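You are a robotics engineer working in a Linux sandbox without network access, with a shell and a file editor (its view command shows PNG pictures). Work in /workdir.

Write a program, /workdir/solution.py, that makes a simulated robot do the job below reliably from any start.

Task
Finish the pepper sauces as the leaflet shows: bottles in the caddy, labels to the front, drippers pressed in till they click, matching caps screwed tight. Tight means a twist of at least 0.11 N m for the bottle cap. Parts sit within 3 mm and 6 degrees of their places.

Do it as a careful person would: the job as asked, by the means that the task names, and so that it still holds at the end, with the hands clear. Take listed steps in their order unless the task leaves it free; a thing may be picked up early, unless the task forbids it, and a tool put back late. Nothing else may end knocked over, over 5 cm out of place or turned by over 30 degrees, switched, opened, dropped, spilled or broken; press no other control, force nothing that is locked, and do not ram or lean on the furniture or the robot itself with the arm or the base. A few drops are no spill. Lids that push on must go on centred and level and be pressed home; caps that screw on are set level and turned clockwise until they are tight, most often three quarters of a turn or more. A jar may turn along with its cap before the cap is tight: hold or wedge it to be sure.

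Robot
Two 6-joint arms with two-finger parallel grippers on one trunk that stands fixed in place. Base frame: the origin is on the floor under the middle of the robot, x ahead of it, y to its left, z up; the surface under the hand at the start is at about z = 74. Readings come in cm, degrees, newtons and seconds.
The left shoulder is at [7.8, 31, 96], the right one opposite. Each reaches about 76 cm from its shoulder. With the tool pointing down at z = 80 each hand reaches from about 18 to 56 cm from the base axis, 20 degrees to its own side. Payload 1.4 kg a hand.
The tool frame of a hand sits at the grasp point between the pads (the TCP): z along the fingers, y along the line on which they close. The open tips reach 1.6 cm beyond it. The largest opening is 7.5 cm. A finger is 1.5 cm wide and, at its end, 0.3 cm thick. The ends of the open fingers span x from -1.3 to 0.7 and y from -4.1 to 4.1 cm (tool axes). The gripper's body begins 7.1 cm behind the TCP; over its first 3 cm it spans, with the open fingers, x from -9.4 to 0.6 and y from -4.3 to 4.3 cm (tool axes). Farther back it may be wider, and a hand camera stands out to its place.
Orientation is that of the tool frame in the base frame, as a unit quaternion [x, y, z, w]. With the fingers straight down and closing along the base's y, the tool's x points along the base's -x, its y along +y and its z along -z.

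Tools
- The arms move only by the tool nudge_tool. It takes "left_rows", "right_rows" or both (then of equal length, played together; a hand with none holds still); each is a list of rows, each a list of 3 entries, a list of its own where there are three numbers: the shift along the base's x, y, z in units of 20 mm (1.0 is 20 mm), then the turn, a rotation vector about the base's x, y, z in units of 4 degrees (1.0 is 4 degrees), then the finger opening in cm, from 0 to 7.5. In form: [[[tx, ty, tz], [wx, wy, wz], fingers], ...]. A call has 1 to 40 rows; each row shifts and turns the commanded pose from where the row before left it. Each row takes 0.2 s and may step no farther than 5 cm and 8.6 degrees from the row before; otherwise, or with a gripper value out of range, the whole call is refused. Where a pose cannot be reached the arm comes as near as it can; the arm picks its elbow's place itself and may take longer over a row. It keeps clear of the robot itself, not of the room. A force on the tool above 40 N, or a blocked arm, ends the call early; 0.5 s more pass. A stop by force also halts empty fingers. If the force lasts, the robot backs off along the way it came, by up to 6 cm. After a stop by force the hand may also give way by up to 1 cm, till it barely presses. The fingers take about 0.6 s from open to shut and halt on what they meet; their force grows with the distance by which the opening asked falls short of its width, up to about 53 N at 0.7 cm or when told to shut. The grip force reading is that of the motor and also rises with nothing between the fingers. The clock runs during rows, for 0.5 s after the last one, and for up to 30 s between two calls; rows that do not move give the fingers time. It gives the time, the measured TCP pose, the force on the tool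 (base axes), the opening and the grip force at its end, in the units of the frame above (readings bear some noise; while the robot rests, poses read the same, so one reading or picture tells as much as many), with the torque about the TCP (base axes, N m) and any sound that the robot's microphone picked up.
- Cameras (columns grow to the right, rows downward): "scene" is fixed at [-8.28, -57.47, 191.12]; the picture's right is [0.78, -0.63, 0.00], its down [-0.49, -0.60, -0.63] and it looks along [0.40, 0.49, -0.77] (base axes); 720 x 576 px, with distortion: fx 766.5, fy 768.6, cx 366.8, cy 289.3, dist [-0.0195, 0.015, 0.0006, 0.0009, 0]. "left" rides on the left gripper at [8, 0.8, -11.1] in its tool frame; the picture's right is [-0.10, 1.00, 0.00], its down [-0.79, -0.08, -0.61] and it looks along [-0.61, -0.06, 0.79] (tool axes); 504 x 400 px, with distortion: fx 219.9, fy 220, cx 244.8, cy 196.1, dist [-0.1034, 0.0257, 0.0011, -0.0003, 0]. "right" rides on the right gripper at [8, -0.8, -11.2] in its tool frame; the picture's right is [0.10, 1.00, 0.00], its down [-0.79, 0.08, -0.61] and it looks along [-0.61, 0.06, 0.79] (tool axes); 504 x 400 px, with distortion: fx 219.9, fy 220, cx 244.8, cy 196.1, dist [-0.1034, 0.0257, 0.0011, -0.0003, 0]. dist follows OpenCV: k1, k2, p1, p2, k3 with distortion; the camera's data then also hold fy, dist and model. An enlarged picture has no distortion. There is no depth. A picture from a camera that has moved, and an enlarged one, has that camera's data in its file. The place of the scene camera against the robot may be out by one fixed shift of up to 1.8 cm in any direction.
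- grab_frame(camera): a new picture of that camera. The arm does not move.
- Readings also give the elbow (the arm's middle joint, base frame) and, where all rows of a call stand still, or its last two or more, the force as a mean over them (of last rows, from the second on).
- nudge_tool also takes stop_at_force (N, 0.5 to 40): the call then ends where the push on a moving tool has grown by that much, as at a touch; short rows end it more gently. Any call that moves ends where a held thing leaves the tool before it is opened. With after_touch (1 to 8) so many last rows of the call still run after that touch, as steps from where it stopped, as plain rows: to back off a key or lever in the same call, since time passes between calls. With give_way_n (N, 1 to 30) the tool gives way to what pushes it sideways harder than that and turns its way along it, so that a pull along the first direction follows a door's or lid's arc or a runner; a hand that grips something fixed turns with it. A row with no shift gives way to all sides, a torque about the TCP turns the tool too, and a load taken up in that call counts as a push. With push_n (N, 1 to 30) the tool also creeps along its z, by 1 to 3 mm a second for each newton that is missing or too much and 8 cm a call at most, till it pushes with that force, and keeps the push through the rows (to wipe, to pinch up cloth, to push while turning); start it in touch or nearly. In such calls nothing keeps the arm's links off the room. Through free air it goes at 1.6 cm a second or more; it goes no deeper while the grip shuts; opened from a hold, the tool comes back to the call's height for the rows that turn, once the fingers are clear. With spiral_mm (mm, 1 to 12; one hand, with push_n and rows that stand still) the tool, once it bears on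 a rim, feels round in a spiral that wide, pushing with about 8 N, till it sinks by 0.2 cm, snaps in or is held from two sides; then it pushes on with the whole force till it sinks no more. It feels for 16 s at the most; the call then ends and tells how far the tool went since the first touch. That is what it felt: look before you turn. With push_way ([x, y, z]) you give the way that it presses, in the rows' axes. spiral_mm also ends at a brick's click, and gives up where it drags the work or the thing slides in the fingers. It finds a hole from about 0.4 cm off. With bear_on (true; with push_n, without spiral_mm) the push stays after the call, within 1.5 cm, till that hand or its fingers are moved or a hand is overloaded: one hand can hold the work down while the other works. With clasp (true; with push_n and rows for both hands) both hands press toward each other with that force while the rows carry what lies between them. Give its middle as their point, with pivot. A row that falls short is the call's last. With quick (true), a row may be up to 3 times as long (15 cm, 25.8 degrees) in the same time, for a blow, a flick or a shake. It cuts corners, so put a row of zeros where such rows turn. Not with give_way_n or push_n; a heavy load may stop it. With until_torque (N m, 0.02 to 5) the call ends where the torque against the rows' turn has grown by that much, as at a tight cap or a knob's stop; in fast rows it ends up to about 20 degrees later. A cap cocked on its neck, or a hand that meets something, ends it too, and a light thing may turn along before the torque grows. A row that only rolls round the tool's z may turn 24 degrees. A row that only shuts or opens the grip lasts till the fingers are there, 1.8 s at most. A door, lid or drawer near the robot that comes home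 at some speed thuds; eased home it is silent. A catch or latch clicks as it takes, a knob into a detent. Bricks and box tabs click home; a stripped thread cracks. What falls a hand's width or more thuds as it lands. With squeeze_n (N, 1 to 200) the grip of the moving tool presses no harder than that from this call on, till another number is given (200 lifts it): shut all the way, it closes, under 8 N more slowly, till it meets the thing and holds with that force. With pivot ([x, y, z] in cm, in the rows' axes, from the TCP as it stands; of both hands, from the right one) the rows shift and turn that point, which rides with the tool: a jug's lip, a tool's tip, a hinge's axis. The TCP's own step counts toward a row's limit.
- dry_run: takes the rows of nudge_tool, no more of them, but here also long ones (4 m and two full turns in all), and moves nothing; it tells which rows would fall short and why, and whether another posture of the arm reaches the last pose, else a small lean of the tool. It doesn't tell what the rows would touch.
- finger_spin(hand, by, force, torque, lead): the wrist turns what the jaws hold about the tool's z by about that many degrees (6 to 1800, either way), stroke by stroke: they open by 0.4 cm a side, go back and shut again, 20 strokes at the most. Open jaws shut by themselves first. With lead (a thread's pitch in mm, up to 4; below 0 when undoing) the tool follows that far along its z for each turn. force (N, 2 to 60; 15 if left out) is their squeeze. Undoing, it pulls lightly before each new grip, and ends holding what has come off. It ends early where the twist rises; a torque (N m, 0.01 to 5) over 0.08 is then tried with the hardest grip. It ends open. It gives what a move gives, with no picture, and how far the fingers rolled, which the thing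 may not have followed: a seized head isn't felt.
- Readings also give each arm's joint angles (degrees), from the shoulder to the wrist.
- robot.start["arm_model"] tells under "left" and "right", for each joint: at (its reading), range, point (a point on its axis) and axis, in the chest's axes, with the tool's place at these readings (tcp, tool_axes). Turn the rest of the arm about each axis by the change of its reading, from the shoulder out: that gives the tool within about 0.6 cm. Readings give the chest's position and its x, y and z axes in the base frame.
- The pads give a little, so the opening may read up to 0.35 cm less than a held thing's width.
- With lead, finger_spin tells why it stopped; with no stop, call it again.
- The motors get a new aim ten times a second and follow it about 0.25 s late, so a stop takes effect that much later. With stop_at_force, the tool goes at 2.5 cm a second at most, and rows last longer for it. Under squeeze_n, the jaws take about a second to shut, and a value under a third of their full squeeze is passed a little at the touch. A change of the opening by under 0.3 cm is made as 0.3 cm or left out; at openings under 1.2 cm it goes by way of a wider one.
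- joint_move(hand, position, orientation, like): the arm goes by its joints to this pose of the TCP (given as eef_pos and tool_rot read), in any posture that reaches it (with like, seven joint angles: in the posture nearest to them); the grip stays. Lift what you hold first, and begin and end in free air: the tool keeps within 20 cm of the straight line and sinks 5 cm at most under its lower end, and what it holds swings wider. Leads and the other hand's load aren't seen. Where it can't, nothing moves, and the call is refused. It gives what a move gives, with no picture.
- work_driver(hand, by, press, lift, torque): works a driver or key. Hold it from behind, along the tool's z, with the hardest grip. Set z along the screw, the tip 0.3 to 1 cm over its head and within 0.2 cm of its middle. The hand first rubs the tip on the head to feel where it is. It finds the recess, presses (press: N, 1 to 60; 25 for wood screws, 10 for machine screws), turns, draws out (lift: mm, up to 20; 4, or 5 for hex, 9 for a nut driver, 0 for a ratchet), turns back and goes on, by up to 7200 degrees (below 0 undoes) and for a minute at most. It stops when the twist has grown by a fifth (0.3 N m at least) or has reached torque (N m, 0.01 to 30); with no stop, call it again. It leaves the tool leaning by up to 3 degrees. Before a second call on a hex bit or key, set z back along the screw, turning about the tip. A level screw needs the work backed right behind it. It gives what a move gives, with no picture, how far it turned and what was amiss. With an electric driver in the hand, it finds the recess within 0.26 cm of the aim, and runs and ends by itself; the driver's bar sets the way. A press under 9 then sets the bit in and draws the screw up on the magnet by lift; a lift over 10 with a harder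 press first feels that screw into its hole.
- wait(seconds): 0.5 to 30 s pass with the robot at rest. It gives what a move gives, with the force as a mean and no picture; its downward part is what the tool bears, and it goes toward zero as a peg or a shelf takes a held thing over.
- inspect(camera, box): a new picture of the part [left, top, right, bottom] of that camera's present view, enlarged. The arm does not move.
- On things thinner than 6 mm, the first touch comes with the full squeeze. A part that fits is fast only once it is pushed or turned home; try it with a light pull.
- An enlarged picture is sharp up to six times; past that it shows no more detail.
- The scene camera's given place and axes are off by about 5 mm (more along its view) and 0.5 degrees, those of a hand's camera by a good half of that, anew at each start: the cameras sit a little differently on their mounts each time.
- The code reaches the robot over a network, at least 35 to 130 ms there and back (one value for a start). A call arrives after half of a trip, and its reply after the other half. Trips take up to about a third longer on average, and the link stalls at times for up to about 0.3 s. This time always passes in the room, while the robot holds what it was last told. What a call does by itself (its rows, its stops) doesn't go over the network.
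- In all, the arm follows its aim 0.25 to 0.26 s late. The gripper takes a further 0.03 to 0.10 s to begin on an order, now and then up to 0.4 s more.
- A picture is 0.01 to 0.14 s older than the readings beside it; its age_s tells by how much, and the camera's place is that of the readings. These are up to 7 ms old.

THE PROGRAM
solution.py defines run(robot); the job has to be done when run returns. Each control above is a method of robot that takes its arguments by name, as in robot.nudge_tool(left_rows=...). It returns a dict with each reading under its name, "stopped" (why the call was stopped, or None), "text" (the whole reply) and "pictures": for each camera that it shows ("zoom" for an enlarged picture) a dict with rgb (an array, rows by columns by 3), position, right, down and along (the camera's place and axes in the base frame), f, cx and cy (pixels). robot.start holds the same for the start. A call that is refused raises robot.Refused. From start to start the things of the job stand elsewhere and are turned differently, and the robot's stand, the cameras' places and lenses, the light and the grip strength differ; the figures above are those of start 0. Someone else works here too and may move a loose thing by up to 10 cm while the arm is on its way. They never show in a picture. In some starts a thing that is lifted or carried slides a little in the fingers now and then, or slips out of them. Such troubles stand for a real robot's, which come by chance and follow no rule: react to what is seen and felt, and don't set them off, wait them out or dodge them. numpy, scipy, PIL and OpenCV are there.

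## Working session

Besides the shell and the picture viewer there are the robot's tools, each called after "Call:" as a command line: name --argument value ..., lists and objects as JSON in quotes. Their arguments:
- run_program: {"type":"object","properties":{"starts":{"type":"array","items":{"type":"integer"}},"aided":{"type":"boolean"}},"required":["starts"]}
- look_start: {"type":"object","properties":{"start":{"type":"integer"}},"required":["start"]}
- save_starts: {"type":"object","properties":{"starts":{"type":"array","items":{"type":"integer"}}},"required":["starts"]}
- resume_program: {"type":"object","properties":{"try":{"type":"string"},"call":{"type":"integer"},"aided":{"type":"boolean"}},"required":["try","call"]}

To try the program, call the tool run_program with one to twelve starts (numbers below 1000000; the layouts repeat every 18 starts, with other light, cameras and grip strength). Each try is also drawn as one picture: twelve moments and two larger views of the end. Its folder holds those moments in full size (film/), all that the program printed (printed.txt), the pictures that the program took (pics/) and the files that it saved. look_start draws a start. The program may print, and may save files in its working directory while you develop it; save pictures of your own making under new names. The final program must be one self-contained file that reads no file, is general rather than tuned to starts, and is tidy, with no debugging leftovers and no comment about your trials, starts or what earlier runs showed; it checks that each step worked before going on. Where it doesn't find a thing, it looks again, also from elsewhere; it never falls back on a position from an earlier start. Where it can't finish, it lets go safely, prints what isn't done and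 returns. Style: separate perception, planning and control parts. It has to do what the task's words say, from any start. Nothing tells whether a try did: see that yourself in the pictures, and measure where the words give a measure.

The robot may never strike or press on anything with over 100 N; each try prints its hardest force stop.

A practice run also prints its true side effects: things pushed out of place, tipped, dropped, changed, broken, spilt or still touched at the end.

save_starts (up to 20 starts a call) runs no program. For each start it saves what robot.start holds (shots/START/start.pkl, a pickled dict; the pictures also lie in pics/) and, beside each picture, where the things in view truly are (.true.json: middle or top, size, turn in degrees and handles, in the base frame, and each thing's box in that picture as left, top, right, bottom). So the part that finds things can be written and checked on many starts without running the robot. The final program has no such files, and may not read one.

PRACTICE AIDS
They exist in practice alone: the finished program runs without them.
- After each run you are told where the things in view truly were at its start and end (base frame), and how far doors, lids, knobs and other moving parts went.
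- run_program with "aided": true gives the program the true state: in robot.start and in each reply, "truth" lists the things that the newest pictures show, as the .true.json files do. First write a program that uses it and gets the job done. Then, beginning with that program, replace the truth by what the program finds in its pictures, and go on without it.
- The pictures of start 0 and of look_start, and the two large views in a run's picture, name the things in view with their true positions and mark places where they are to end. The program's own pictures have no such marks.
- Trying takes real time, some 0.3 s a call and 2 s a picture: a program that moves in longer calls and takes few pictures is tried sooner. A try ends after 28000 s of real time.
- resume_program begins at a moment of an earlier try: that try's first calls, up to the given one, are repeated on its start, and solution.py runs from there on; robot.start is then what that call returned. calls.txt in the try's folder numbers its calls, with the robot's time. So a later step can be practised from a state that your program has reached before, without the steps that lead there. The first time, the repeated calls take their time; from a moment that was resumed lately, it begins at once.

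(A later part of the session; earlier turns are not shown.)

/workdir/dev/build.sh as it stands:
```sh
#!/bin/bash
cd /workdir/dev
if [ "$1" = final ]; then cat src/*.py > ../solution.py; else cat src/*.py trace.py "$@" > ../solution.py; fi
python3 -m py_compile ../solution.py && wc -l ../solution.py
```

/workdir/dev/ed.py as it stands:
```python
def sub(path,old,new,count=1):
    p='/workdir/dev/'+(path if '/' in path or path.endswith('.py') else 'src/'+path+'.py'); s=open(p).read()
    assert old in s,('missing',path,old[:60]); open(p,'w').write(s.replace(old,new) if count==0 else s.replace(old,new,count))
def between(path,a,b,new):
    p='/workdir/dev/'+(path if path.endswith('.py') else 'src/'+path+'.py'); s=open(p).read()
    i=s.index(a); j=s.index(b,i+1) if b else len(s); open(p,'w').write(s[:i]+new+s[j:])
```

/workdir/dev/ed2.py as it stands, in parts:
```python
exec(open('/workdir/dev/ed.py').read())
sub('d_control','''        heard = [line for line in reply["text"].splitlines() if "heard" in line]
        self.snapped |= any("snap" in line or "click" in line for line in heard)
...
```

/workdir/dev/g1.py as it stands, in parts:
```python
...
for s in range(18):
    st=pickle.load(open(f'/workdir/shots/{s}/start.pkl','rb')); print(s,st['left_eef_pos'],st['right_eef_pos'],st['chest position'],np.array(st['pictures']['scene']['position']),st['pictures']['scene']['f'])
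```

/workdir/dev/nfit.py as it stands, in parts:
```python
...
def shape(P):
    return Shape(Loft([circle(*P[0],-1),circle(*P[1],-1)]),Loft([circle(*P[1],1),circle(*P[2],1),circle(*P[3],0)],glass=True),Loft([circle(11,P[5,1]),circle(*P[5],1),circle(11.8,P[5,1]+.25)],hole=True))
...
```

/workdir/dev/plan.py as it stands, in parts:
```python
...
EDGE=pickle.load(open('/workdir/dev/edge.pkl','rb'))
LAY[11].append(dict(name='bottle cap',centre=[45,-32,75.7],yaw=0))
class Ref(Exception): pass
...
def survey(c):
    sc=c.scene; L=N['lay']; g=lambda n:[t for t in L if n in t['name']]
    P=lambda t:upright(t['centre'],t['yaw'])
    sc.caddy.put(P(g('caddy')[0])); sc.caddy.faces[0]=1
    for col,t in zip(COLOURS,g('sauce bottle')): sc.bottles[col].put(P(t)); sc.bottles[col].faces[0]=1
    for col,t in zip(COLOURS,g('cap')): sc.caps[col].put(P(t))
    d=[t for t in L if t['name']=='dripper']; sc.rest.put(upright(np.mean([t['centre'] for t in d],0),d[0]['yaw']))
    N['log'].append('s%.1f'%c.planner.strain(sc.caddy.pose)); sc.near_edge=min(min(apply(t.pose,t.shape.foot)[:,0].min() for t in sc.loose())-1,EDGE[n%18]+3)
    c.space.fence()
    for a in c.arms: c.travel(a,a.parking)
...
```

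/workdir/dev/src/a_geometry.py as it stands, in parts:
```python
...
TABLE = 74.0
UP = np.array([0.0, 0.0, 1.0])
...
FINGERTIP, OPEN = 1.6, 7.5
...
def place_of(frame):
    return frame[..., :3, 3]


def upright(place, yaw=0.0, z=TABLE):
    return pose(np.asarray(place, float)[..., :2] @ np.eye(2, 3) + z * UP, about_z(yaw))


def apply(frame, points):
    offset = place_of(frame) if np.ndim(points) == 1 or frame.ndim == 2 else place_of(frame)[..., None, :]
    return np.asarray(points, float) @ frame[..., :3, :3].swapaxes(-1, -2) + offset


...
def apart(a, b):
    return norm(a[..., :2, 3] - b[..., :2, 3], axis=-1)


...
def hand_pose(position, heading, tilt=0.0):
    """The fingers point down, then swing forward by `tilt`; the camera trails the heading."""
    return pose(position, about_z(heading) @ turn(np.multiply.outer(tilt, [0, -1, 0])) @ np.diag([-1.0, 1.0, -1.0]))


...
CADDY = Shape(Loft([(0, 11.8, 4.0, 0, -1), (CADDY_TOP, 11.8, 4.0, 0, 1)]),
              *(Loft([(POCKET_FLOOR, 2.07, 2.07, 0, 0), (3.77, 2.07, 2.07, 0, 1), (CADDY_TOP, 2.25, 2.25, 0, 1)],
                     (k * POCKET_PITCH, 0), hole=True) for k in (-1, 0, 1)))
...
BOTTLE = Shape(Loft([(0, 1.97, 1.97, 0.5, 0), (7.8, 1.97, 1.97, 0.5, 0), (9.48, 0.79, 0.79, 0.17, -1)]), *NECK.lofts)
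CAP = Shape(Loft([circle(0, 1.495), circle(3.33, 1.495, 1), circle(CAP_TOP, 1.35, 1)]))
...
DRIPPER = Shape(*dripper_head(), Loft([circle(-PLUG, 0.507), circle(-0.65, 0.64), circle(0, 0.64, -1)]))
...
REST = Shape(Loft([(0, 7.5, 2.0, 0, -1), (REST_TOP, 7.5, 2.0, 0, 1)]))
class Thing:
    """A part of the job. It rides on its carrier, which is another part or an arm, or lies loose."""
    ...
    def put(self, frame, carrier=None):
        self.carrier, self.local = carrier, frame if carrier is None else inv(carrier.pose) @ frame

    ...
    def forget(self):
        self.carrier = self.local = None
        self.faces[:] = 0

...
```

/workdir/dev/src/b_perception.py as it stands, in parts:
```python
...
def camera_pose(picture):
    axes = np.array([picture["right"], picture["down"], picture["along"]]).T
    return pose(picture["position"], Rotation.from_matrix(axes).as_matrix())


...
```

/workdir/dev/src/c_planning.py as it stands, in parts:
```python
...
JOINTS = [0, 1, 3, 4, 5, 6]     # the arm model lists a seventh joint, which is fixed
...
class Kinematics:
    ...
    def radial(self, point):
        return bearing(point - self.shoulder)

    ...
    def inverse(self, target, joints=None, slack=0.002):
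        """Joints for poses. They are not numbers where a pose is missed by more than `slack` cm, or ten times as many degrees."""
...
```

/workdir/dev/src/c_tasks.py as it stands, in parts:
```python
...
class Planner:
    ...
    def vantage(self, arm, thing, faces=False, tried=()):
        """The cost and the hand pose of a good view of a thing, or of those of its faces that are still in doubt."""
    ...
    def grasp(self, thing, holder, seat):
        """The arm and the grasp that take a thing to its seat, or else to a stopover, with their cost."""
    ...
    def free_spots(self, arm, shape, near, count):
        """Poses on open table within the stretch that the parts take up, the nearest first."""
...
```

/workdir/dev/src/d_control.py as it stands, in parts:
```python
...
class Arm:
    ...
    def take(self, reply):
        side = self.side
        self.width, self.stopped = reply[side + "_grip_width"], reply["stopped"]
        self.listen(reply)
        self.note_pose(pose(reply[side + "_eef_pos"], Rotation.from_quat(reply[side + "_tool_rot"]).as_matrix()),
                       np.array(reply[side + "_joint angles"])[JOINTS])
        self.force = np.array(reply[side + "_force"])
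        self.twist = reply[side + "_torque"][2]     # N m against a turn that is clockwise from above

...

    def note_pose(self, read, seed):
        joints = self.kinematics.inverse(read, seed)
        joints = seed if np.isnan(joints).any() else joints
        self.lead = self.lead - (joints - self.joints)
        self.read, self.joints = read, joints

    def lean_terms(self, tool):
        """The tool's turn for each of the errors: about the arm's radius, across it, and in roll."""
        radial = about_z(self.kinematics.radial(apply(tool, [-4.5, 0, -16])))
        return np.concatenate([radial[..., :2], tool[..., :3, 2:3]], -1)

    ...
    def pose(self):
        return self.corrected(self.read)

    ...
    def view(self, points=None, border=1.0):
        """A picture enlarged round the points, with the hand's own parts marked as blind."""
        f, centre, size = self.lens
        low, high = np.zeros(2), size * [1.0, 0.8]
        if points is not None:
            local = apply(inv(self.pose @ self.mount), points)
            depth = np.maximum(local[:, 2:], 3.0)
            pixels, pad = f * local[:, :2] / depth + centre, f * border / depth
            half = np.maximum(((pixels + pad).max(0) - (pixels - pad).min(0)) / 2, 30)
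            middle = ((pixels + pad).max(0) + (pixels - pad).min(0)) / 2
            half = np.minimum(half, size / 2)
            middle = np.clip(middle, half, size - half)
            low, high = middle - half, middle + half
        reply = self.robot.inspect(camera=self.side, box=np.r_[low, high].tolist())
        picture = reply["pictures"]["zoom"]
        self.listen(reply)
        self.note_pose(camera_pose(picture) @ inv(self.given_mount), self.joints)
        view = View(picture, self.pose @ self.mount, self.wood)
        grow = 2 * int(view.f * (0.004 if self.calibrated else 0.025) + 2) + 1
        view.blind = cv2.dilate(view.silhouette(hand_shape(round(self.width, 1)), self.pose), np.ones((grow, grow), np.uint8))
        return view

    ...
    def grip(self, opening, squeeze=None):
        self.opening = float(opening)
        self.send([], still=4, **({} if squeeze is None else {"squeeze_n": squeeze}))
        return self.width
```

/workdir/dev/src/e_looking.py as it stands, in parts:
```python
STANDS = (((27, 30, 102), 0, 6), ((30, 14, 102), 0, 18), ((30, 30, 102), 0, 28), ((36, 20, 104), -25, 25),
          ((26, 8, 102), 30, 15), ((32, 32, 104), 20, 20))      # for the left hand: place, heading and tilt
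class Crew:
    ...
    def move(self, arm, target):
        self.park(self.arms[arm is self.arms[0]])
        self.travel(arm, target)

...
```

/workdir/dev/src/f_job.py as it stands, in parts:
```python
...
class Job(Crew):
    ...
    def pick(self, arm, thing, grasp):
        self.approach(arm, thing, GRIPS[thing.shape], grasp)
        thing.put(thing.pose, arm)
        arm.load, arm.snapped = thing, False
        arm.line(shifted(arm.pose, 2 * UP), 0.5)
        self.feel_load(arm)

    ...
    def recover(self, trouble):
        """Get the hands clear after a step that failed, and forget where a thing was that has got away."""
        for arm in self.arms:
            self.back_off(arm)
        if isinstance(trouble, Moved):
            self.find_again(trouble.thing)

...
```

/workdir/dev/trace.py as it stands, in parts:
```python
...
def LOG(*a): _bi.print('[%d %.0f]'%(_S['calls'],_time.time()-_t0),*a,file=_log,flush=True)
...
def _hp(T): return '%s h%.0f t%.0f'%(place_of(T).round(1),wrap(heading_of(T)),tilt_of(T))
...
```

```bash
cd /workdir; grep -B7 "PRINT Starting over: the caddy is not" runs/033_start121/log.txt | cut -c1-170 | head -45; grep -B5 "PRINT Starting over: the caddy is not" runs/033_start120/log.txt | cut -c1-170
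```

```text
[414 882]     read_faces [ 0. 12.]
[416 885]   v153 close green cap  True sh 0.92 n 298 moved [-0.07 -0.28 -0.01] turn [0.1 0.2 0.3] tilt 0.2 local [-0.04 -0.29 11.14]
[419 889]   v154 close green cap  True sh 0.97 n 336 moved [ 0.13  0.19 -0.76] turn [-0.2  0.3  0. ] tilt 0.5 local [ 0.07 -0.08 10.38]
[422 893]   v155 close green cap  True sh 0.97 n 310 moved [0.47 0.51 0.63] turn [ 0.  -0.  -0.1] tilt 0.4 local [ 0.5   0.47 11.01]
[433 913]     sweep 33 4 3 -2 -4 0 2 4 2 3 -2 1 miss [-0.18 -0.16  0.12 -0.74 -0.97 -0.16] F [ 3.2 -2.5  0.3]
[442 923]   v156 close green cap  True sh 0.98 n 268 moved [-0.99 -0.63 -0.5 ] turn [ 0.  -0.4 -0.1] tilt 0.1 local [-0.43 -0.25 10.51]
[449 933]   v157 close green cap  False sh 0.42 n 149 moved [0.52 0.11 0.73] turn [-0.3 -0.6 -0.2] tilt 0.6 local [-0.43 -0.25 10.51]
[449 933] PRINT Starting over: the caddy is not where it was
--
[458 948]     read_faces [ 0. 13.]
[460 950]   v161 close green cap  True sh 0.95 n 312 moved [-0.08 -0.12 -0.15] turn [ 0.3 -0.2 -0. ] tilt 0.3 local [-0.07 -0.12 11.  ]
[463 954]   v162 close green cap  True sh 0.97 n 330 moved [ 0.1   0.14 -0.87] turn [-0.5  0.4  0.2] tilt 0.3 local [ 0.02  0.02 10.13]
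[466 959]   v163 close green cap  True sh 0.97 n 311 moved [0.43 0.51 0.71] turn [-0.  -0.  -0.1] tilt 0.3 local [ 0.4   0.56 10.84]
[477 975]     sweep 33 3 3 5 3 7 8 1 1 3 4 -2 miss [-0.14 -0.08  0.18 -0.85 -0.64 -0.18] F [ 3.2 -1.4  1. ]
[479 977]   v164 close green cap  True sh 0.97 n 255 moved [-1.   -0.63 -0.5 ] turn [ 0.1 -0.3 -0. ] tilt 0.1 local [-0.54 -0.15 10.34]
[481 984]   v165 close green cap  False sh 0.41 n 143 moved [ 0.19 -0.58  0.51] turn [ 0.1 -0.5 -0.1] tilt 0.5 local [-0.54 -0.15 10.34]
[481 984] PRINT Starting over: the caddy is not where it was
--
[490 997]     read_faces [ 0. 14.]
[493 1002]   v169 close green cap  True sh 0.92 n 306 moved [-0.12 -0.08 -0.15] turn [ 0.1 -0.3  0.2] tilt 0.4 local [-0.11 -0.09 11.  ]
[496 1006]   v170 close green cap  True sh 0.97 n 341 moved [ 0.01  0.17 -0.87] turn [-0.2  0.5  0.1] tilt 0.1 local [-0.12  0.08 10.13]
[499 1011]   v171 close green cap  True sh 0.97 n 313 moved [0.46 0.45 0.72] turn [-0.1 -0.1 -0.3] tilt 0.2 local [ 0.3   0.57 10.85]
[510 1029]     sweep 33 4 3 4 6 6 3 4 3 3 2 4 miss [-0.16 -0.14  0.11 -0.45 -0.4  -0.3 ] F [ 2.5 -1.7  0.2]
[512 1030]   v172 close green cap  True sh 0.94 n 278 moved [-0.97 -0.57 -0.59] turn [ 0.1 -0.3 -0.1] tilt 0.2 local [-0.61 -0.09 10.26]
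[514 1037]   v173 close green cap  False sh 0.44 n 156 moved [ 0.16 -0.59  0.6 ] turn [-0.  -0.   0.1] tilt 0.3 local [-0.61 -0.09 10.26]
[514 1037] PRINT Starting over: the caddy is not where it was
--
[953 1981]     sweep 33 10 6 7 4 8 1 -1 -0 2 6 0 1 7 miss [-0.05  0.41 -0.11  0.12 -0.18  0.14] F [ 1.7 -2.5  1.6]
[955 1985]     grip (5.2,) -> 5.22 at [39.   0.3 88.1] h-101 t1
[958 1991]   v236 close yellow cap  True sh 0.94 n 300 moved [0.14 0.13 0.19] turn [ 0.  -0.2 -0.1] tilt 0.3 local [-0.59  0.53 10.9 ]
[960 1995]     grip (0, 25) -> 2.90 at [39.6  1.2 88.1] h32 t2
[973 2033]     sweep 33 10 7 7 6 1 4 2 0 -2 6 5 2 2 miss [-0.13  0.63 -0.21  0.51 -0.64 -0.06] F [ 1.7 -4.1  0.3]
[975 2037]     grip (5.2,) -> 5.18 at [39.1  0.4 88.4] h-101 t1
[977 2042]   v237 close yellow cap  False sh 0.95 n 302 moved [ 0.08  0.1  -0.13] turn [ 0.3 -0.1 -0.3] tilt 0.0 local [-0.59  0.53 10.9 ]
[977 2042] PRINT Starting over: the caddy is not where it was
--
[986 2056]     read_faces [ 0.   16.98]
[989 2060]   v241 close yellow cap  True sh 0.95 n 315 moved [-0.06  0.05 -0.4 ] turn [ 0.1 -0.1  0.2] tilt 0.1 local [-0.05 -0.06 10.75]
[996 2067]   v242 close yellow cap  True sh 0.94 n 322 moved [ 0.08  0.02 -0.65] turn [-0.2  0.3 -0. ] tilt 0.3 local [-0.07  0.02 10.1 ]
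[1001 2074]   v243 close yellow cap  True sh 0.96 n 300 moved [0.4  0.45 0.26] turn [ 0.2  0.2 -0.3] tilt 0.5 local [-0.56  0.38 10.35]
[1012 2087]     sweep 33 0 4 0 5 3 1 4 2 2 5 2 miss [ 0.06 -0.13  0.33 -0.56 -0.32 -0.08] F [ 2.9 -0.9  0.6]
[1015 2089]   v244 close yellow cap  True sh 0.94 n 304 moved [-0.87 -0.4  -0.1 ] turn [-0.1 -0.7 -0. ] tilt 0.3 local [-0.08 -0.45 10.25]
[1017 2094]   v245 close yellow cap  False sh 0.41 n 146 moved [0.58 0.12 0.73] turn [-0.4 -0.5  0.3] tilt 0.9 local [-0.08 -0.45 10.25]
[1017 2094] PRINT Starting over: the caddy is not where it was
--
[973 2070]   v291 close green cap  True sh 0.97 n 276 moved [ 0.7   0.26 -0.07] turn [ 0.1 -0.6  0.1] tilt 0.3 local [ 0.56  0.47 10.87]
[978 2077]     grip (0, 25) -> 2.90 at [41.   1.6 88. ] h32 t10
[990 2110]     sweep 33 5 2 7 3 -3 3 4 1 5 0 -2 -1 miss [-0.   -0.21 -0.39 -0.48 -0.53 -0.3 ] F [-3.   2.8  0.3]
[992 2114]     grip (5.2,) -> 5.16 at [40.6  1.5 88.4] h-99 t10
[995 2120]   v292 close green cap  False sh 0.97 n 283 moved [ 0.17  0.16 -0.03] turn [ 0.  -0.2  0.1] tilt 0.4 local [ 0.56  0.47 10.87]
[995 2120] PRINT Starting over: the caddy is not where it was
```

```bash
cd /workdir; ls runs/033_start122/pics | grep -c true; ls runs/033_start122/pics | tail -3; cat dev/res.py; grep -n "slipped\|left the tool" runs/0*/log.txt | cut -c1-200 | head; awk -F'[][ ]' '$2>=1083 && $2<=1100' runs/033_start128/log.txt | cut -c1-175 | head -20
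```

```text
0
998_zoom.png
999_zoom.json
999_zoom.png

_Arm=Arm
class Arm(_Arm):
    def __init__(self,robot,side):
        if 'arm_model' not in robot.start or side not in robot.start.get('pictures',{}):
            now=dict(robot.start)
            s0=_pk.load(open('/workdir/shots/16/start.pkl','rb'))
            robot.start=s0; _Arm.__init__(self,robot,side); self.take(robot.wait(seconds=.5)); self.lead=np.zeros(6)
        else: _Arm.__init__(self,robot,side)
        self.take(robot.wait(seconds=.5)); self.lead=np.zeros(6)
runs/026_start40/log.txt:1464:[1519 2797]     reply stopped in row 1 (left hand): the held thing left the tool; the comman [] force [-1.1 -1.   0.3] width 0.0
runs/026_start40/log.txt:1465:[1519 2797] PRINT Starting over: the left arm was stopped: stopped in row 1 (left hand): the held thing left the tool; the commanded pose is now the measured one
runs/026_start40/log.txt:1466:[1519 2797] RECOVER the left arm was stopped: stopped in row 1 (left hand): the held thing left the tool; the commanded pose is now the measured one ['attempt:1811', 'set
runs/026_start40/log.txt:1527:[1565 2869]     reply stopped in row 6 (left hand): the held thing left the tool; the comman [] force [-0.9 -0.4 -0.5] width 0.0
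runs/026_start40/log.txt:1528:[1565 2869] PRINT Starting over: the left arm was stopped: stopped in row 6 (left hand): the held thing left the tool; the commanded pose is now the measured one
runs/026_start40/log.txt:1529:[1565 2869] RECOVER the left arm was stopped: stopped in row 6 (left hand): the held thing left the tool; the commanded pose is now the measured one ['attempt:1811', 'set
runs/026_start40/log.txt:1879:[1824 3269]     reply stopped in row 3 (left hand): the held thing left the tool; the comman [] force [ 1.4 -0.5  0.1] width 0.24
runs/026_start40/log.txt:1880:[1824 3269] PRINT Starting over: the left arm was stopped: stopped in row 3 (left hand): the held thing left the tool; the commanded pose is now the measured one
runs/026_start40/log.txt:1881:[1824 3269] RECOVER the left arm was stopped: stopped in row 3 (left hand): the held thing left the tool; the commanded pose is now the measured one ['attempt:1811', 'set
runs/026_start40/log.txt:1980:[1921 3443]     reply stopped in row 3 (left hand): the held thing left the tool; the comman [] force [ 1.2 -1.  -0.6] width 0.0
[1083 2271]   v300 examine r caddy r11.0 sc 0.00 sh 0.94 n 15 at [46.13 -1.95 74.04] moved [ 2.87 -3.51  0.07] yaw 109.3 tilt 0.4 err [-1.1 -3.  -0.  -0.6 -0.6  0.8]
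[1083 2271]     ENTERED yellow cap False [-0.18 -0.14  3.87] tilt 0.7
[1083 2272] PRINT Starting over: the caddy is not where it was
[1083 2272] RECOVER the caddy is not where it was ['attempt:2000', 'set_cap:1918', 'insert:1851', 'look:1589']
[1085 2275] find_again caddy
[1087 2283]     travel r [ 27. -30. 102.] h0 t6 miss [0.04 0.08 0.02]
[1088 2285]     travel l [ 27.  30. 102.] h0 t6 miss [-0.03  0.05 -0.1 ]
[1090 2287]   v301 examine l caddy r8.0 sc 0.95 sh 0.97 n 175 at [43.09  1.98 74.35] moved [ 1.64 -2.78  0.35] yaw 108.6 tilt 0.8 err [-0.8  5.8 -0.1  0.2  1.1 -0.2]
[1091 2289]   v302 examine l caddy r0.6 sc 0.99 sh 0.89 n 287 at [43.39  1.68 73.97] moved [ 0.3  -0.3  -0.38] yaw 108.3 tilt 0.3 err [-0.8  5.8 -0.1  0.2  1.1 -0.2]
[1091 2289]     read_faces [0. 1.]
[1091 2289] put_down right 
[1092 2299]     travel r [25.1 -8.1 84. ] h49 t15 miss [0.22 0.   0.16]
[1093 2308]     reply stopped in row 28 (right hand): the force on the tool changed by as mu [] force [0.4 0.9 0. ] width 2.84
[1095 2310]     grip (5.2,) -> 5.24 at [24.9 -8.1 76.8] h49 t15
[1097 2316]     travel r [ 27. -30. 102.] h0 t6 miss [0.09 0.13 0.14]
[1098 2317]     travel l [ 27.  30. 102.] h0 t6 miss [-0.    0.06 -0.08]
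[1100 2318]   v303 examine l yellow cap r5.0 sc 0.54 sh 0.42 n 64 at [23.81 -6.13 73.36] moved [-0.72 -0.09 -0.64] yaw 0.0 tilt 2.3 err [-0.7  5.8 -0.1  0.2  1.1 -0.2]
```

```bash
cd /workdir; grep -h -B3 "reply.*left the tool" runs/027*/log.txt | cut -c1-190; grep -l "left the tool" runs/0*/log.txt; grep -B6 "reply.*left the tool" runs/026_start40/log.txt | cut -c1-150 | head -24
```

```text
[1022 1792]   v269 close green cap held True sh 0.65 n 165 moved [-0.47 -0.9   0.  ] turn [ 0.6 -0.6  0. ] tilt 1.3 local [0.89 0.27 3.15]
[1024 1796]   v270 close green cap held True sh 0.63 n 142 moved [ 0.38 -0.07 -0.06] turn [ 0.2  0.4 -0. ] tilt 1.6 local [0.53 0.2  3.27]
[1024 1796] align right green bottle   
[1025 1799]     reply stopped in row 4 (right hand): the held thing left the tool; the comma [] force [ 2.1 -0.8  0.1] width 0.94
--
[151 250]     grip (0, 30) -> 3.98 at [52.1 13.2 80.6] h-63 t25
[152 251]   v63 close yellow bottle held True sh 0.97 n 154 moved [-0.06 -0.07  0.02] turn [ 0.3 -0.3 -0.2] tilt 0.4 local [2.74 0.   6.02]
[154 255]   v64 close yellow bottle held True sh 0.98 n 155 moved [-0.09 -0.02  0.03] turn [-0.  -0.1  0. ] tilt 1.8 local [2.75 0.01 6.  ]
[155 258]     reply stopped in row 6 (left hand): the held thing left the tool; the comman [] force [-0.2  0.9 -1.2] width 0.66
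--
[77 117]     grip (0, 30) -> 3.98 at [35.8  8.2 80.8] h32 t15
[78 118]   v36 close red bottle held True sh 0.91 n 179 moved [-0.08  0.05 -0.11] turn [-0.3  0.4 -0.3] tilt 0.5 local [2.03 0.09 6.52]
[80 122]   v37 close red bottle held True sh 0.94 n 187 moved [ 0.   -0.02  0.02] turn [-0.1 -0.  -0.1] tilt 2.5 local [2.03 0.08 6.52]
[81 125]     reply stopped in row 5 (right hand): the held thing left the tool; the comma [] force [-0.4  0.  -0.3] width 2.15
runs/026_start40/log.txt
runs/027_start110/log.txt
runs/027_start117/log.txt
runs/027_start119/log.txt
runs/033_start122/log.txt
[1516 2792]     reply stopped in row 4 (left hand): the torque grew by the amount asked; the [] force [-0.7 -1.   0.3] width 2.72
[1516 2792]     roll 30 j6 73.9 twist -0.049
[1517 2794]     reply stopped in row 3 (left hand): the torque grew by the amount asked; the [] force [ 0.  -1.2  0.4] width 2.65
[1517 2794]     roll 30 j6 70.1 twist -0.030
[1518 2796]     reply stopped in row 4 (left hand): the torque grew by the amount asked; the [] force [-1.2 -0.8  3.3] width 2.12
[1518 2796]     roll 30 j6 61.4 twist -0.011
[1519 2797]     reply stopped in row 1 (left hand): the held thing left the tool; the comman [] force [-1.1 -1.   0.3] width 0.0
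--
[1562 2864]     reply stopped in row 4 (left hand): the torque grew by the amount asked; the [] force [-0.6 -0.3 -1.2] width 2.65
[1562 2864]     roll 30 j6 9.2 twist -0.126
[1563 2865]     reply stopped in row 3 (left hand): the torque grew by the amount asked; the [] force [ 0.1 -1.2 -1.9] width 2.62
[1563 2865]     roll 30 j6 7.5 twist -0.119
[1564 2867]     reply stopped in row 3 (left hand): the torque grew by the amount asked; the [] force [ 0.8 -0.9 -3.8] width 2.19
[1564 2867]     roll 30 j6 5.4 twist -0.059
[1565 2869]     reply stopped in row 6 (left hand): the held thing left the tool; the comman [] force [-0.9 -0.4 -0.5] width 0.0
--
[1821 3264]     reply stopped in row 3 (left hand): the torque grew by the amount asked; the [] force [0.4 0.9 2.7] width 2.79
[1821 3264]     roll 30 j6 59.3 twist -0.221
[1822 3266]     reply stopped in row 4 (left hand): the torque grew by the amount asked; the [] force [0.5 0.5 2.7] width 2.69
[1822 3266]     roll 30 j6 54.5 twist -0.163
[1823 3267]     reply stopped in row 3 (left hand): the torque grew by the amount asked; the [] force [1.7 0.3 3.4] width 2.64
[1823 3267]     roll 30 j6 52.2 twist -0.165
[1824 3269]     reply stopped in row 3 (left hand): the held thing left the tool; the comman [] force [ 1.4 -0.5  0.1] width 0.24
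--
```

```bash
cd /workdir/dev; cp -r src src_old7; cat > /tmp/e.py <<'EOF'
exec(open('/workdir/dev/ed.py').read())
sub('d_control','''        self.note_pose(camera_pose(picture) @ inv(self.given_mount), self.joints)
''','')
sub('d_control','''        self.note_pose(pose(reply[side + "_eef_pos"], Rotation.from_quat(reply[side + "_tool_rot"]).as_matrix()),
                       np.array(reply[side + "_joint angles"])[JOINTS])
''','''        self.read = pose(reply[side + "_eef_pos"], Rotation.from_quat(reply[side + "_tool_rot"]).as_matrix())
        rounded = np.array(reply[side + "_joint angles"])[JOINTS]
        joints = self.kinematics.inverse(self.read, rounded)
        joints = rounded if np.isnan(joints).any() else joints
        self.lead, self.joints = self.lead - (joints - self.joints), joints
''')
between('d_control','    def note_pose','    def lean_terms','')
EOF
python3 /tmp/e.py; cat > exp_drop.py <<'EOF'
def run(robot):
    TR={}
    class Rb:
        start=robot.start; Refused=robot.Refused
        def __getattr__(_,n):
            def call(**k):
                r=getattr(robot,n)(**k)
                if r.get('truth') is not None: TR['t']=r['truth']
                return r
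            return call
    j=Job(Rb()); j.survey(); sc=j.scene; rng=np.random.default_rng(int(abs(robot.start['left_eef_pos'][0])*100)); cnt=[0]
    def save(tag,arm,view):
        cnt[0]+=1
        _pk.dump(dict(rgb=cv2.imencode('.png',view.rgb)[1],f=view.f,centre=view.centre,frame=view.frame,blind=cv2.imencode('.png',view.blind)[1],wood=arm.wood,truth=TR.get('t'),lean=arm.lean_doubt,
                      known={t.name:t.pose for t in sc.things if t.known}),open('%s%02d.pkl'%(tag,cnt[0]),'wb'))
        _Im.fromarray(view.rgb).save('%s%02d.jpg'%(tag,cnt[0]),quality=90)
    things=[*sc.drippers,*sc.caps.values(),min(sc.bottles.values(),key=j.planner.remoteness)]
    for th in things:
        try:
            c=j.planner.grasp(th,sc.caddy,None); arm=c[1]; j.pick(arm,th,c[2])
            spot=place_of(j.planner.free_spots(arm,CADDY if th.shape is BOTTLE else REST,th.pose,1)[0])
            T=hand_pose(spot+(14 if th.shape is BOTTLE else rng.uniform(7,16))*UP,arm.kinematics.radial(spot),40 if th.shape is BOTTLE else rng.uniform(-15,40))
            j.move(arm,T); arm.grip(7); arm.load=None; th.put(upright(spot))
            LOG('DROPPED',th.name,_hp(arm.pose))
        except Trouble as e: LOG('T',e); j.recover(e)
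    for th in things: th.forget()
    seen={}
    for arm in j.arms:
        arm.opening=OPEN
        for place,heading,tilt in STANDS[:3]:
            j.move(arm,hand_pose(np.multiply(place,[1,arm.outward,1]),heading*arm.outward,tilt)); save('w',arm,arm.view())
            for t in TR['t']:
                LOG(t) if not seen else 0
                c=t.get('centre',t.get('middle'))
                if c is not None and (t['name'] in('dripper','bottle cap') or 'sauce bottle' in t['name'] and c[2]<78): seen[(t['name'],round(c[0]),round(c[1]))]=c
    for (name,_,_),c in seen.items():
        LOG('FOUND',name,c)
        if c[2]<70: continue
        th=Thing(name,{'dripper':DRIPPER,'bottle cap':CAP}.get(name,CAP),'x'); th.put(upright(c,0,TABLE-0.5)); tried=[]
        for k in range(2):
            try:
                cost,tool,arm=min([(*j.planner.vantage(a,th,False,tried),a) for a in j.arms],key=lambda v:v[0]+apart(v[2].pose,th.pose)/20)
                j.move(arm,tool); v=arm.view(apply(th.pose,th.shape.corners),9 if 'sauce' in name else 3); tried.append(v.eye); TR['t']=[dict(name=name,centre=c)]; save('c',arm,v)
            except Trouble as e: LOG('T',e)
EOF
./build.sh exp_drop.py
```

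```text
2201 ../solution.py
```

Call:
run_program --starts '[4,10,24,27,13,15]' --aided true

```text
start 4: the program ran to its end; ended at 356 s after 217 calls; force stops 0; side effects: ps dripper on the floor; picture: runs/036_start4/film.png
truly, at the start (base frame, cm): sauce caddy middle [28.9, 3.1, 76.0], turned -96.0 degrees; pepper sauce bottle middle [41.9, 19.8, 79.9], turned -85.0 degrees; pepper sauce bottle middle [22.7, 25.7, 79.9], turned 82.0 degrees; pepper sauce bottle middle [38.6, 11.9, 79.9], turned -151.0 degrees; dripper middle [24.8, -19.7, 76.0], turned -90.0 degrees; bottle cap middle [38.2, -29.5, 75.7], turned 86.0 degrees; dripper middle [24.8, -24.7, 76.0], turned -90.0 degrees; bottle cap middle [42.5, -19.5, 75.7], turned -57.0 degrees; dripper middle [24.8, -29.7, 76.0], turned -90.0 degrees; bottle cap middle [35.2, -19.4, 75.7], turned -132.0 degrees; dripper rest middle [24.8, -24.7, 74.8], turned -90.0 degrees; measuring cup middle [20.0, -56.0, 93.6], turned -90.0 degrees; rice jar middle [31.5, -58.0, 99.2], turned -80.0 degrees; lid middle [31.5, -58.0, 107.7], turned -80.0 degrees; leaflet middle [61.6, -17.0, 87.3], turned 90.0 degrees; leaflet middle [60.2, 33.5, 87.3], turned -82.0 degrees
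truly, at the end (base frame, cm): sauce caddy middle [29.0, 3.1, 76.0], turned -96.0 degrees; pepper sauce bottle middle [41.9, 19.8, 79.9], turned -85.0 degrees; pepper sauce bottle middle [22.3, 15.6, 76.0], turned -1.0 degrees; pepper sauce bottle middle [38.6, 11.9, 79.9], turned -151.0 degrees; dripper middle [32.4, -12.6, 75.0], turned -86.0 degrees; bottle cap middle [50.8, -30.0, 75.6], turned 95.0 degrees; dripper middle [47.0, -22.1, 75.0], turned -78.0 degrees; bottle cap middle [40.6, -24.4, 75.7], turned -56.0 degrees; bottle cap middle [49.2, -15.5, 75.7], turned 155.0 degrees; leaflet middle [61.6, -17.0, 87.3], turned 90.0 degrees; dripper rest middle [25.5, -25.1, 74.8], turned -89.0 degrees; leaflet middle [60.2, 33.5, 87.3], turned -82.0 degrees; steamer basket middle [81.0, -20.5, 76.3], turned 90.0 degrees

start 10: the program crashed; ended at 224 s after 143 calls; force stops 0; side effects: ps dripper on the floor; picture: runs/036_start10/film.png
truly, at the start (base frame, cm): sauce caddy middle [38.6, 0.4, 76.0], turned -122.0 degrees; pepper sauce bottle middle [48.6, 16.8, 79.9], turned -62.0 degrees; pepper sauce bottle middle [41.7, 32.3, 79.9], turned -3.0 degrees; pepper sauce bottle middle [38.0, 19.3, 79.9], turned -22.0 degrees; dripper middle [33.6, -19.1, 76.0], turned -119.0 degrees; bottle cap middle [46.5, -32.9, 75.7], turned 74.0 degrees; dripper middle [31.2, -23.5, 76.0], turned -119.0 degrees; bottle cap middle [45.5, -21.2, 75.7], turned -55.0 degrees; dripper middle [28.7, -27.9, 76.0], turned -119.0 degrees; bottle cap middle [57.0, -24.6, 75.7], turned -92.0 degrees; measuring cup middle [30.0, -61.0, 93.6], turned -90.0 degrees; rice jar middle [41.5, -63.0, 99.2], turned -80.0 degrees; lid middle [41.5, -63.0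, 107.7], turned -80.0 degrees; rice cooker heat dial middle [52.3, -70.0, 96.2], turned to 210.0 degrees (shut 210.0, open 0.0); dripper rest middle [31.2, -23.5, 74.8], turned -119.0 degrees; leaflet middle [67.4, 28.7, 87.3], turned -83.0 degrees
truly, at the end (base frame, cm): sauce caddy middle [38.6, 0.4, 76.0], turned -122.0 degrees; pepper sauce bottle middle [48.6, 16.8, 79.9], turned -62.0 degrees; pepper sauce bottle middle [42.0, 32.3, 79.9], turned 2.0 degrees; pepper sauce bottle middle [37.0, 29.8, 76.0], turned -16.0 degrees; bottle cap middle [46.5, -32.9, 75.7], turned 74.0 degrees; dripper middle [53.0, -27.1, 75.0], turned -77.0 degrees; bottle cap middle [45.5, -21.2, 75.7], turned -55.0 degrees; dripper middle [24.7, -6.7, 75.1], turned -133.0 degrees; bottle cap middle [57.0, -24.6, 75.7], turned -92.0 degrees; dripper rest middle [31.4, -23.6, 74.8], turned -120.0 degrees; measuring cup middle [30.0, -61.0, 93.6], turned -90.0 degrees; rice jar middle [41.5, -63.0, 99.2], turned -80.0 degrees; leaflet middle [67.4, 28.7, 87.3], turned -83.0 degrees
truly, parts that move: rice cooker heat dial turns from 210 (shut) to 0 (open) degrees: 210 at the start, 210 to 210 on the way, 210 at the end
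Traceback (most recent call last):
  File "solution.py", line 2188, in run
    j.move(arm,hand_pose(np.multiply(place,[1,arm.outward,1]),heading*arm.outward,tilt)); save('w',arm,arm.view())
    ~~~~~~^^^^^^^^^^^^^^^^^^^^^^^^^^^^^^^^^^^^^^^^^^^^^^^^^^^^^^^^^^^^^^^^^^^^^^^^^^^^^^
  File "solution.py", line 1498, in move
    self.travel(arm, target)
    ~~~~~~~~~~~^^^^^^^^^^^^^
  File "solution.py", line 2100, in g
    r=f(self,*a,**k); s=show(self,r,*a,**k)
  File "solution.py", line 1491, in travel
    path = self.space.way(arm, target)
  File "solution.py", line 932, in way
    wanted = min(3.0, gaps(np.array([arm.joints, goal])).min() - 0.15)
                      ~~~~^^^^^^^^^^^^^^^^^^^^^^^^^^^^^^
  File "solution.py", line 878, in clearance
    cloud = np.concatenate([cloud, apply(tools @ load.local, load.shape.cloud)], 1)
                                         ~~~~~~^~~~~~~~~~~~
ValueError: matmul: Input operand 1 does not have enough dimensions (has 0, gufunc core with signature (n?,k),(k,m?)->(n?,m?) requires 1)

start 24: the program ran to its end; ended at 410 s after 240 calls; force stops 0; side effects: none; picture: runs/036_start24/film.png
truly, at the start (base frame, cm): sauce caddy middle [35.2, 5.5, 76.0], turned -69.0 degrees; pepper sauce bottle middle [49.8, 19.5, 79.9], turned -41.0 degrees; pepper sauce bottle middle [37.6, 36.2, 79.9], turned -53.0 degrees; pepper sauce bottle middle [22.0, 11.9, 79.9], turned -103.0 degrees; dripper middle [20.6, -19.7, 76.0], turned -55.0 degrees; bottle cap middle [41.4, -31.2, 75.7], turned -146.0 degrees; dripper middle [23.5, -23.8, 76.0], turned -55.0 degrees; bottle cap middle [32.7, -23.2, 75.7], turned 95.0 degrees; dripper middle [26.4, -27.9, 76.0], turned -55.0 degrees; bottle cap middle [34.6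, -14.4, 75.7], turned -95.0 degrees; dripper rest middle [23.5, -23.8, 74.8], turned -55.0 degrees; measuring cup middle [25.0, -56.0, 93.6], turned -90.0 degrees; leaflet middle [66.6, -17.0, 87.3], turned 90.0 degrees; rice jar middle [36.5, -58.0, 99.2], turned -80.0 degrees
truly, at the end (base frame, cm): sauce caddy middle [35.2, 5.5, 76.0], turned -69.0 degrees; pepper sauce bottle middle [49.8, 19.5, 79.9], turned -41.0 degrees; pepper sauce bottle middle [37.6, 36.2, 79.9], turned -53.0 degrees; pepper sauce bottle middle [22.0, 11.9, 79.9], turned -103.0 degrees; dripper middle [21.6, -19.0, 76.0], turned -54.0 degrees; bottle cap middle [43.1, -31.2, 75.5], turned -92.0 degrees; dripper middle [51.1, -18.2, 75.0], turned -100.0 degrees; bottle cap middle [26.3, 7.0, 75.7], turned 94.0 degrees; dripper middle [23.6, -2.9, 75.0], turned -35.0 degrees; bottle cap middle [27.6, -17.7, 75.7], turned -86.0 degrees; dripper rest middle [24.4, -23.2, 74.8], turned -55.0 degrees; measuring cup middle [25.0, -56.0, 93.6], turned -90.0 degrees; rice jar middle [36.5, -58.0, 99.2], turned -80.0 degrees; leaflet middle [65.0, 28.6, 87.3], turned -92.0 degrees; leaflet middle [66.6, -17.0, 87.3], turned 90.0 degrees
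truly, parts that move: rice cooker heat dial turns from 210 (shut) to 0 (open) degrees: 210 at the start, 210 to 210 on the way, 210 at the end

start 27: the program ran to its end; ended at 351 s after 209 calls; force stops 0; side effects: ps green cap on the floor; ps dripper on the floor; picture: runs/036_start27/film.png
truly, at the start (base frame, cm): sauce caddy middle [45.4, -7.3, 76.0], turned -56.0 degrees; pepper sauce bottle middle [42.7, 15.9, 79.9], turned -74.0 degrees; pepper sauce bottle middle [51.7, 13.6, 79.9], turned -61.0 degrees; pepper sauce bottle middle [31.0, 5.3, 79.9], turned -94.0 degrees; dripper middle [35.7, -28.2, 76.0], turned -112.0 degrees; bottle cap middle [45.5, -43.9, 75.7], turned -105.0 degrees; dripper middle [33.8, -32.8, 76.0], turned -112.0 degrees; bottle cap middle [47.0, -26.7, 75.7], turned 11.0 degrees; dripper middle [31.9, -37.5, 76.0], turned -112.0 degrees; bottle cap middle [54.0, -33.2, 75.7], turned -89.0 degrees; dripper rest middle [33.8, -32.8, 74.8], turned -112.0 degrees; measuring cup middle [30.0, -66.0, 93.6], turned -90.0 degrees; rice jar middle [41.5, -68.0, 99.2], turned -80.0 degrees; lid middle [41.5, -68.0, 107.7], turned -80.0 degrees
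truly, at the end (base frame, cm): sauce caddy middle [45.4, -7.3, 76.0], turned -56.0 degrees; pepper sauce bottle middle [42.7, 15.9, 79.9], turned -74.0 degrees; pepper sauce bottle middle [51.7, 13.6, 79.9], turned -61.0 degrees; pepper sauce bottle middle [22.3, 4.4, 76.0], turned 105.0 degrees; dripper middle [38.6, -36.9, 75.0], turned 78.0 degrees; bottle cap middle [19.9, -77.5, 1.5], turned -82.0 degrees; dripper middle [-0.8, -59.3, 1.0], turned -16.0 degrees; bottle cap middle [30.8, -2.3, 75.5], turned 131.0 degrees; dripper middle [25.0, -15.3, 75.0], turned -50.0 degrees; bottle cap middle [60.9, -28.9, 75.9], turned -86.0 degrees; leaflet middle [71.6, -27.0, 87.3], turned 90.0 degrees; dripper rest middle [33.9, -32.8, 74.8], turned -112.0 degrees; rice jar middle [41.5, -68.0, 99.2], turned -80.0 degrees; measuring cup middle [30.0, -66.0, 93.6], turned -90.0 degrees; lid middle [41.5, -68.0, 107.7], turned -80.0 degrees; rice cooker heat dial middle [52.3, -75.0, 96.2], turned to 210.0 degrees (shut 210.0, open 0.0)
truly, parts that move: rice cooker heat dial turns from 210 (shut) to 0 (open) degrees: 210 at the start, 210 to 210 on the way, 210 at the end

start 13: the program ran to its end; ended at 361 s after 233 calls; force stops 0; side effects: ps yellow cap on the floor; picture: runs/036_start13/film.png
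truly, at the start (base frame, cm): sauce caddy middle [39.3, 2.7, 76.0], turned -105.0 degrees; pepper sauce bottle middle [45.4, 22.7, 79.9], turned -55.0 degrees; pepper sauce bottle middle [45.4, 29.8, 79.9], turned 30.0 degrees; pepper sauce bottle middle [31.8, 22.5, 79.9], turned -76.0 degrees; dripper middle [34.8, -20.4, 76.0], turned -99.0 degrees; bottle cap middle [43.6, -32.8, 75.7], turned -32.0 degrees; dripper middle [34.1, -25.3, 76.0], turned -99.0 degrees; bottle cap middle [56.2, -9.0, 75.7], turned -93.0 degrees; dripper middle [33.3, -30.3, 76.0], turned -99.0 degrees; bottle cap middle [50.6, -16.8, 75.7], turned -156.0 degrees; dripper rest middle [34.1, -25.3, 74.8], turned -99.0 degrees; measuring cup middle [30.0, -56.0, 93.6], turned -90.0 degrees; rice jar middle [41.5, -58.0, 99.2], turned -80.0 degrees; lid middle [41.5, -58.0, 107.7], turned -80.0 degrees; leaflet middle [71.6, -17.0, 87.3], turned 90.0 degrees
truly, at the end (base frame, cm): sauce caddy middle [39.3, 2.7, 76.0], turned -105.0 degrees; pepper sauce bottle middle [45.4, 22.7, 79.9], turned -55.0 degrees; pepper sauce bottle middle [45.4, 29.8, 79.9], turned 30.0 degrees; pepper sauce bottle middle [27.8, 28.2, 79.9], turned -84.0 degrees; dripper middle [23.9, -13.6, 75.0], turned -38.0 degrees; bottle cap middle [53.9, -33.0, 75.7], turned -151.0 degrees; dripper middle [26.6, 11.5, 75.0], turned 155.0 degrees; dripper middle [59.8, -25.9, 75.0], turned -87.0 degrees; bottle cap middle [55.0, -27.3, 75.7], turned -34.0 degrees; dripper rest middle [33.5, -25.6, 74.8], turned -100.0 degrees; leaflet middle [71.6, -17.0, 87.3], turned 90.0 degrees; rice jar middle [41.5, -58.0, 99.2], turned -80.0 degrees; measuring cup middle [30.0, -56.0, 93.6], turned -90.0 degrees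; lid middle [41.5, -58.0, 107.7], turned -80.0 degrees; leaflet middle [65.9, 31.7, 87.3], turned -98.0 degrees; steamer basket middle [91.0, -20.5, 76.3], turned 90.0 degrees
truly, parts that move: rice cooker heat dial turns from 210 (shut) to 0 (open) degrees: 210 at the start, 210 to 210 on the way, 210 at the end

start 15: the program ran to its end; ended at 473 s after 231 calls; force stops 0; side effects: none; picture: runs/036_start15/film.png
truly, at the start (base frame, cm): sauce caddy middle [36.1, 10.9, 76.0], turned -23.0 degrees; pepper sauce bottle middle [34.1, 26.6, 79.9], turned -77.0 degrees; pepper sauce bottle middle [39.3, 50.8, 79.9], turned -65.0 degrees; pepper sauce bottle middle [40.6, 39.2, 79.9], turned -122.0 degrees; dripper middle [32.3, -5.4, 76.0], turned -110.0 degrees; bottle cap middle [38.8, -21.7, 75.7], turned -96.0 degrees; dripper middle [30.6, -10.1, 76.0], turned -110.0 degrees; bottle cap middle [39.5, -5.8, 75.7], turned -93.0 degrees; dripper middle [28.9, -14.8, 76.0], turned -110.0 degrees; bottle cap middle [42.3, -12.5, 75.7], turned -126.0 degrees; dripper rest middle [30.6, -10.1, 74.8], turned -110.0 degrees; leaflet middle [62.2, 42.0, 87.3], turned -89.0 degrees; leaflet middle [66.6, -7.0, 87.3], turned 90.0 degrees
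truly, at the end (base frame, cm): sauce caddy middle [36.1, 10.9, 76.0], turned -23.0 degrees; pepper sauce bottle middle [20.9, 25.2, 76.0], turned -20.0 degrees; pepper sauce bottle middle [39.3, 50.8, 79.9], turned -65.0 degrees; pepper sauce bottle middle [40.6, 39.2, 79.9], turned -122.0 degrees; dripper middle [64.5, 16.0, 75.0], turned 118.0 degrees; bottle cap middle [27.3, -24.8, 75.5], turned -79.0 degrees; dripper middle [26.4, 44.9, 75.1], turned 101.0 degrees; bottle cap middle [50.0, 25.6, 75.5], turned -64.0 degrees; dripper middle [16.2, 13.9, 75.3], turned 22.0 degrees; bottle cap middle [39.3, -18.7, 75.7], turned 102.0 degrees; dripper rest middle [30.1, -6.9, 74.8], turned -119.0 degrees; leaflet middle [66.6, -7.0, 87.3], turned 90.0 degrees; leaflet middle [62.2, 42.0, 87.3], turned -89.0 degrees
truly, parts that move: rice cooker heat dial turns from 210 (shut) to 0 (open) degrees: 210 at the start, 210 to 210 on the way, 210 at the end
```

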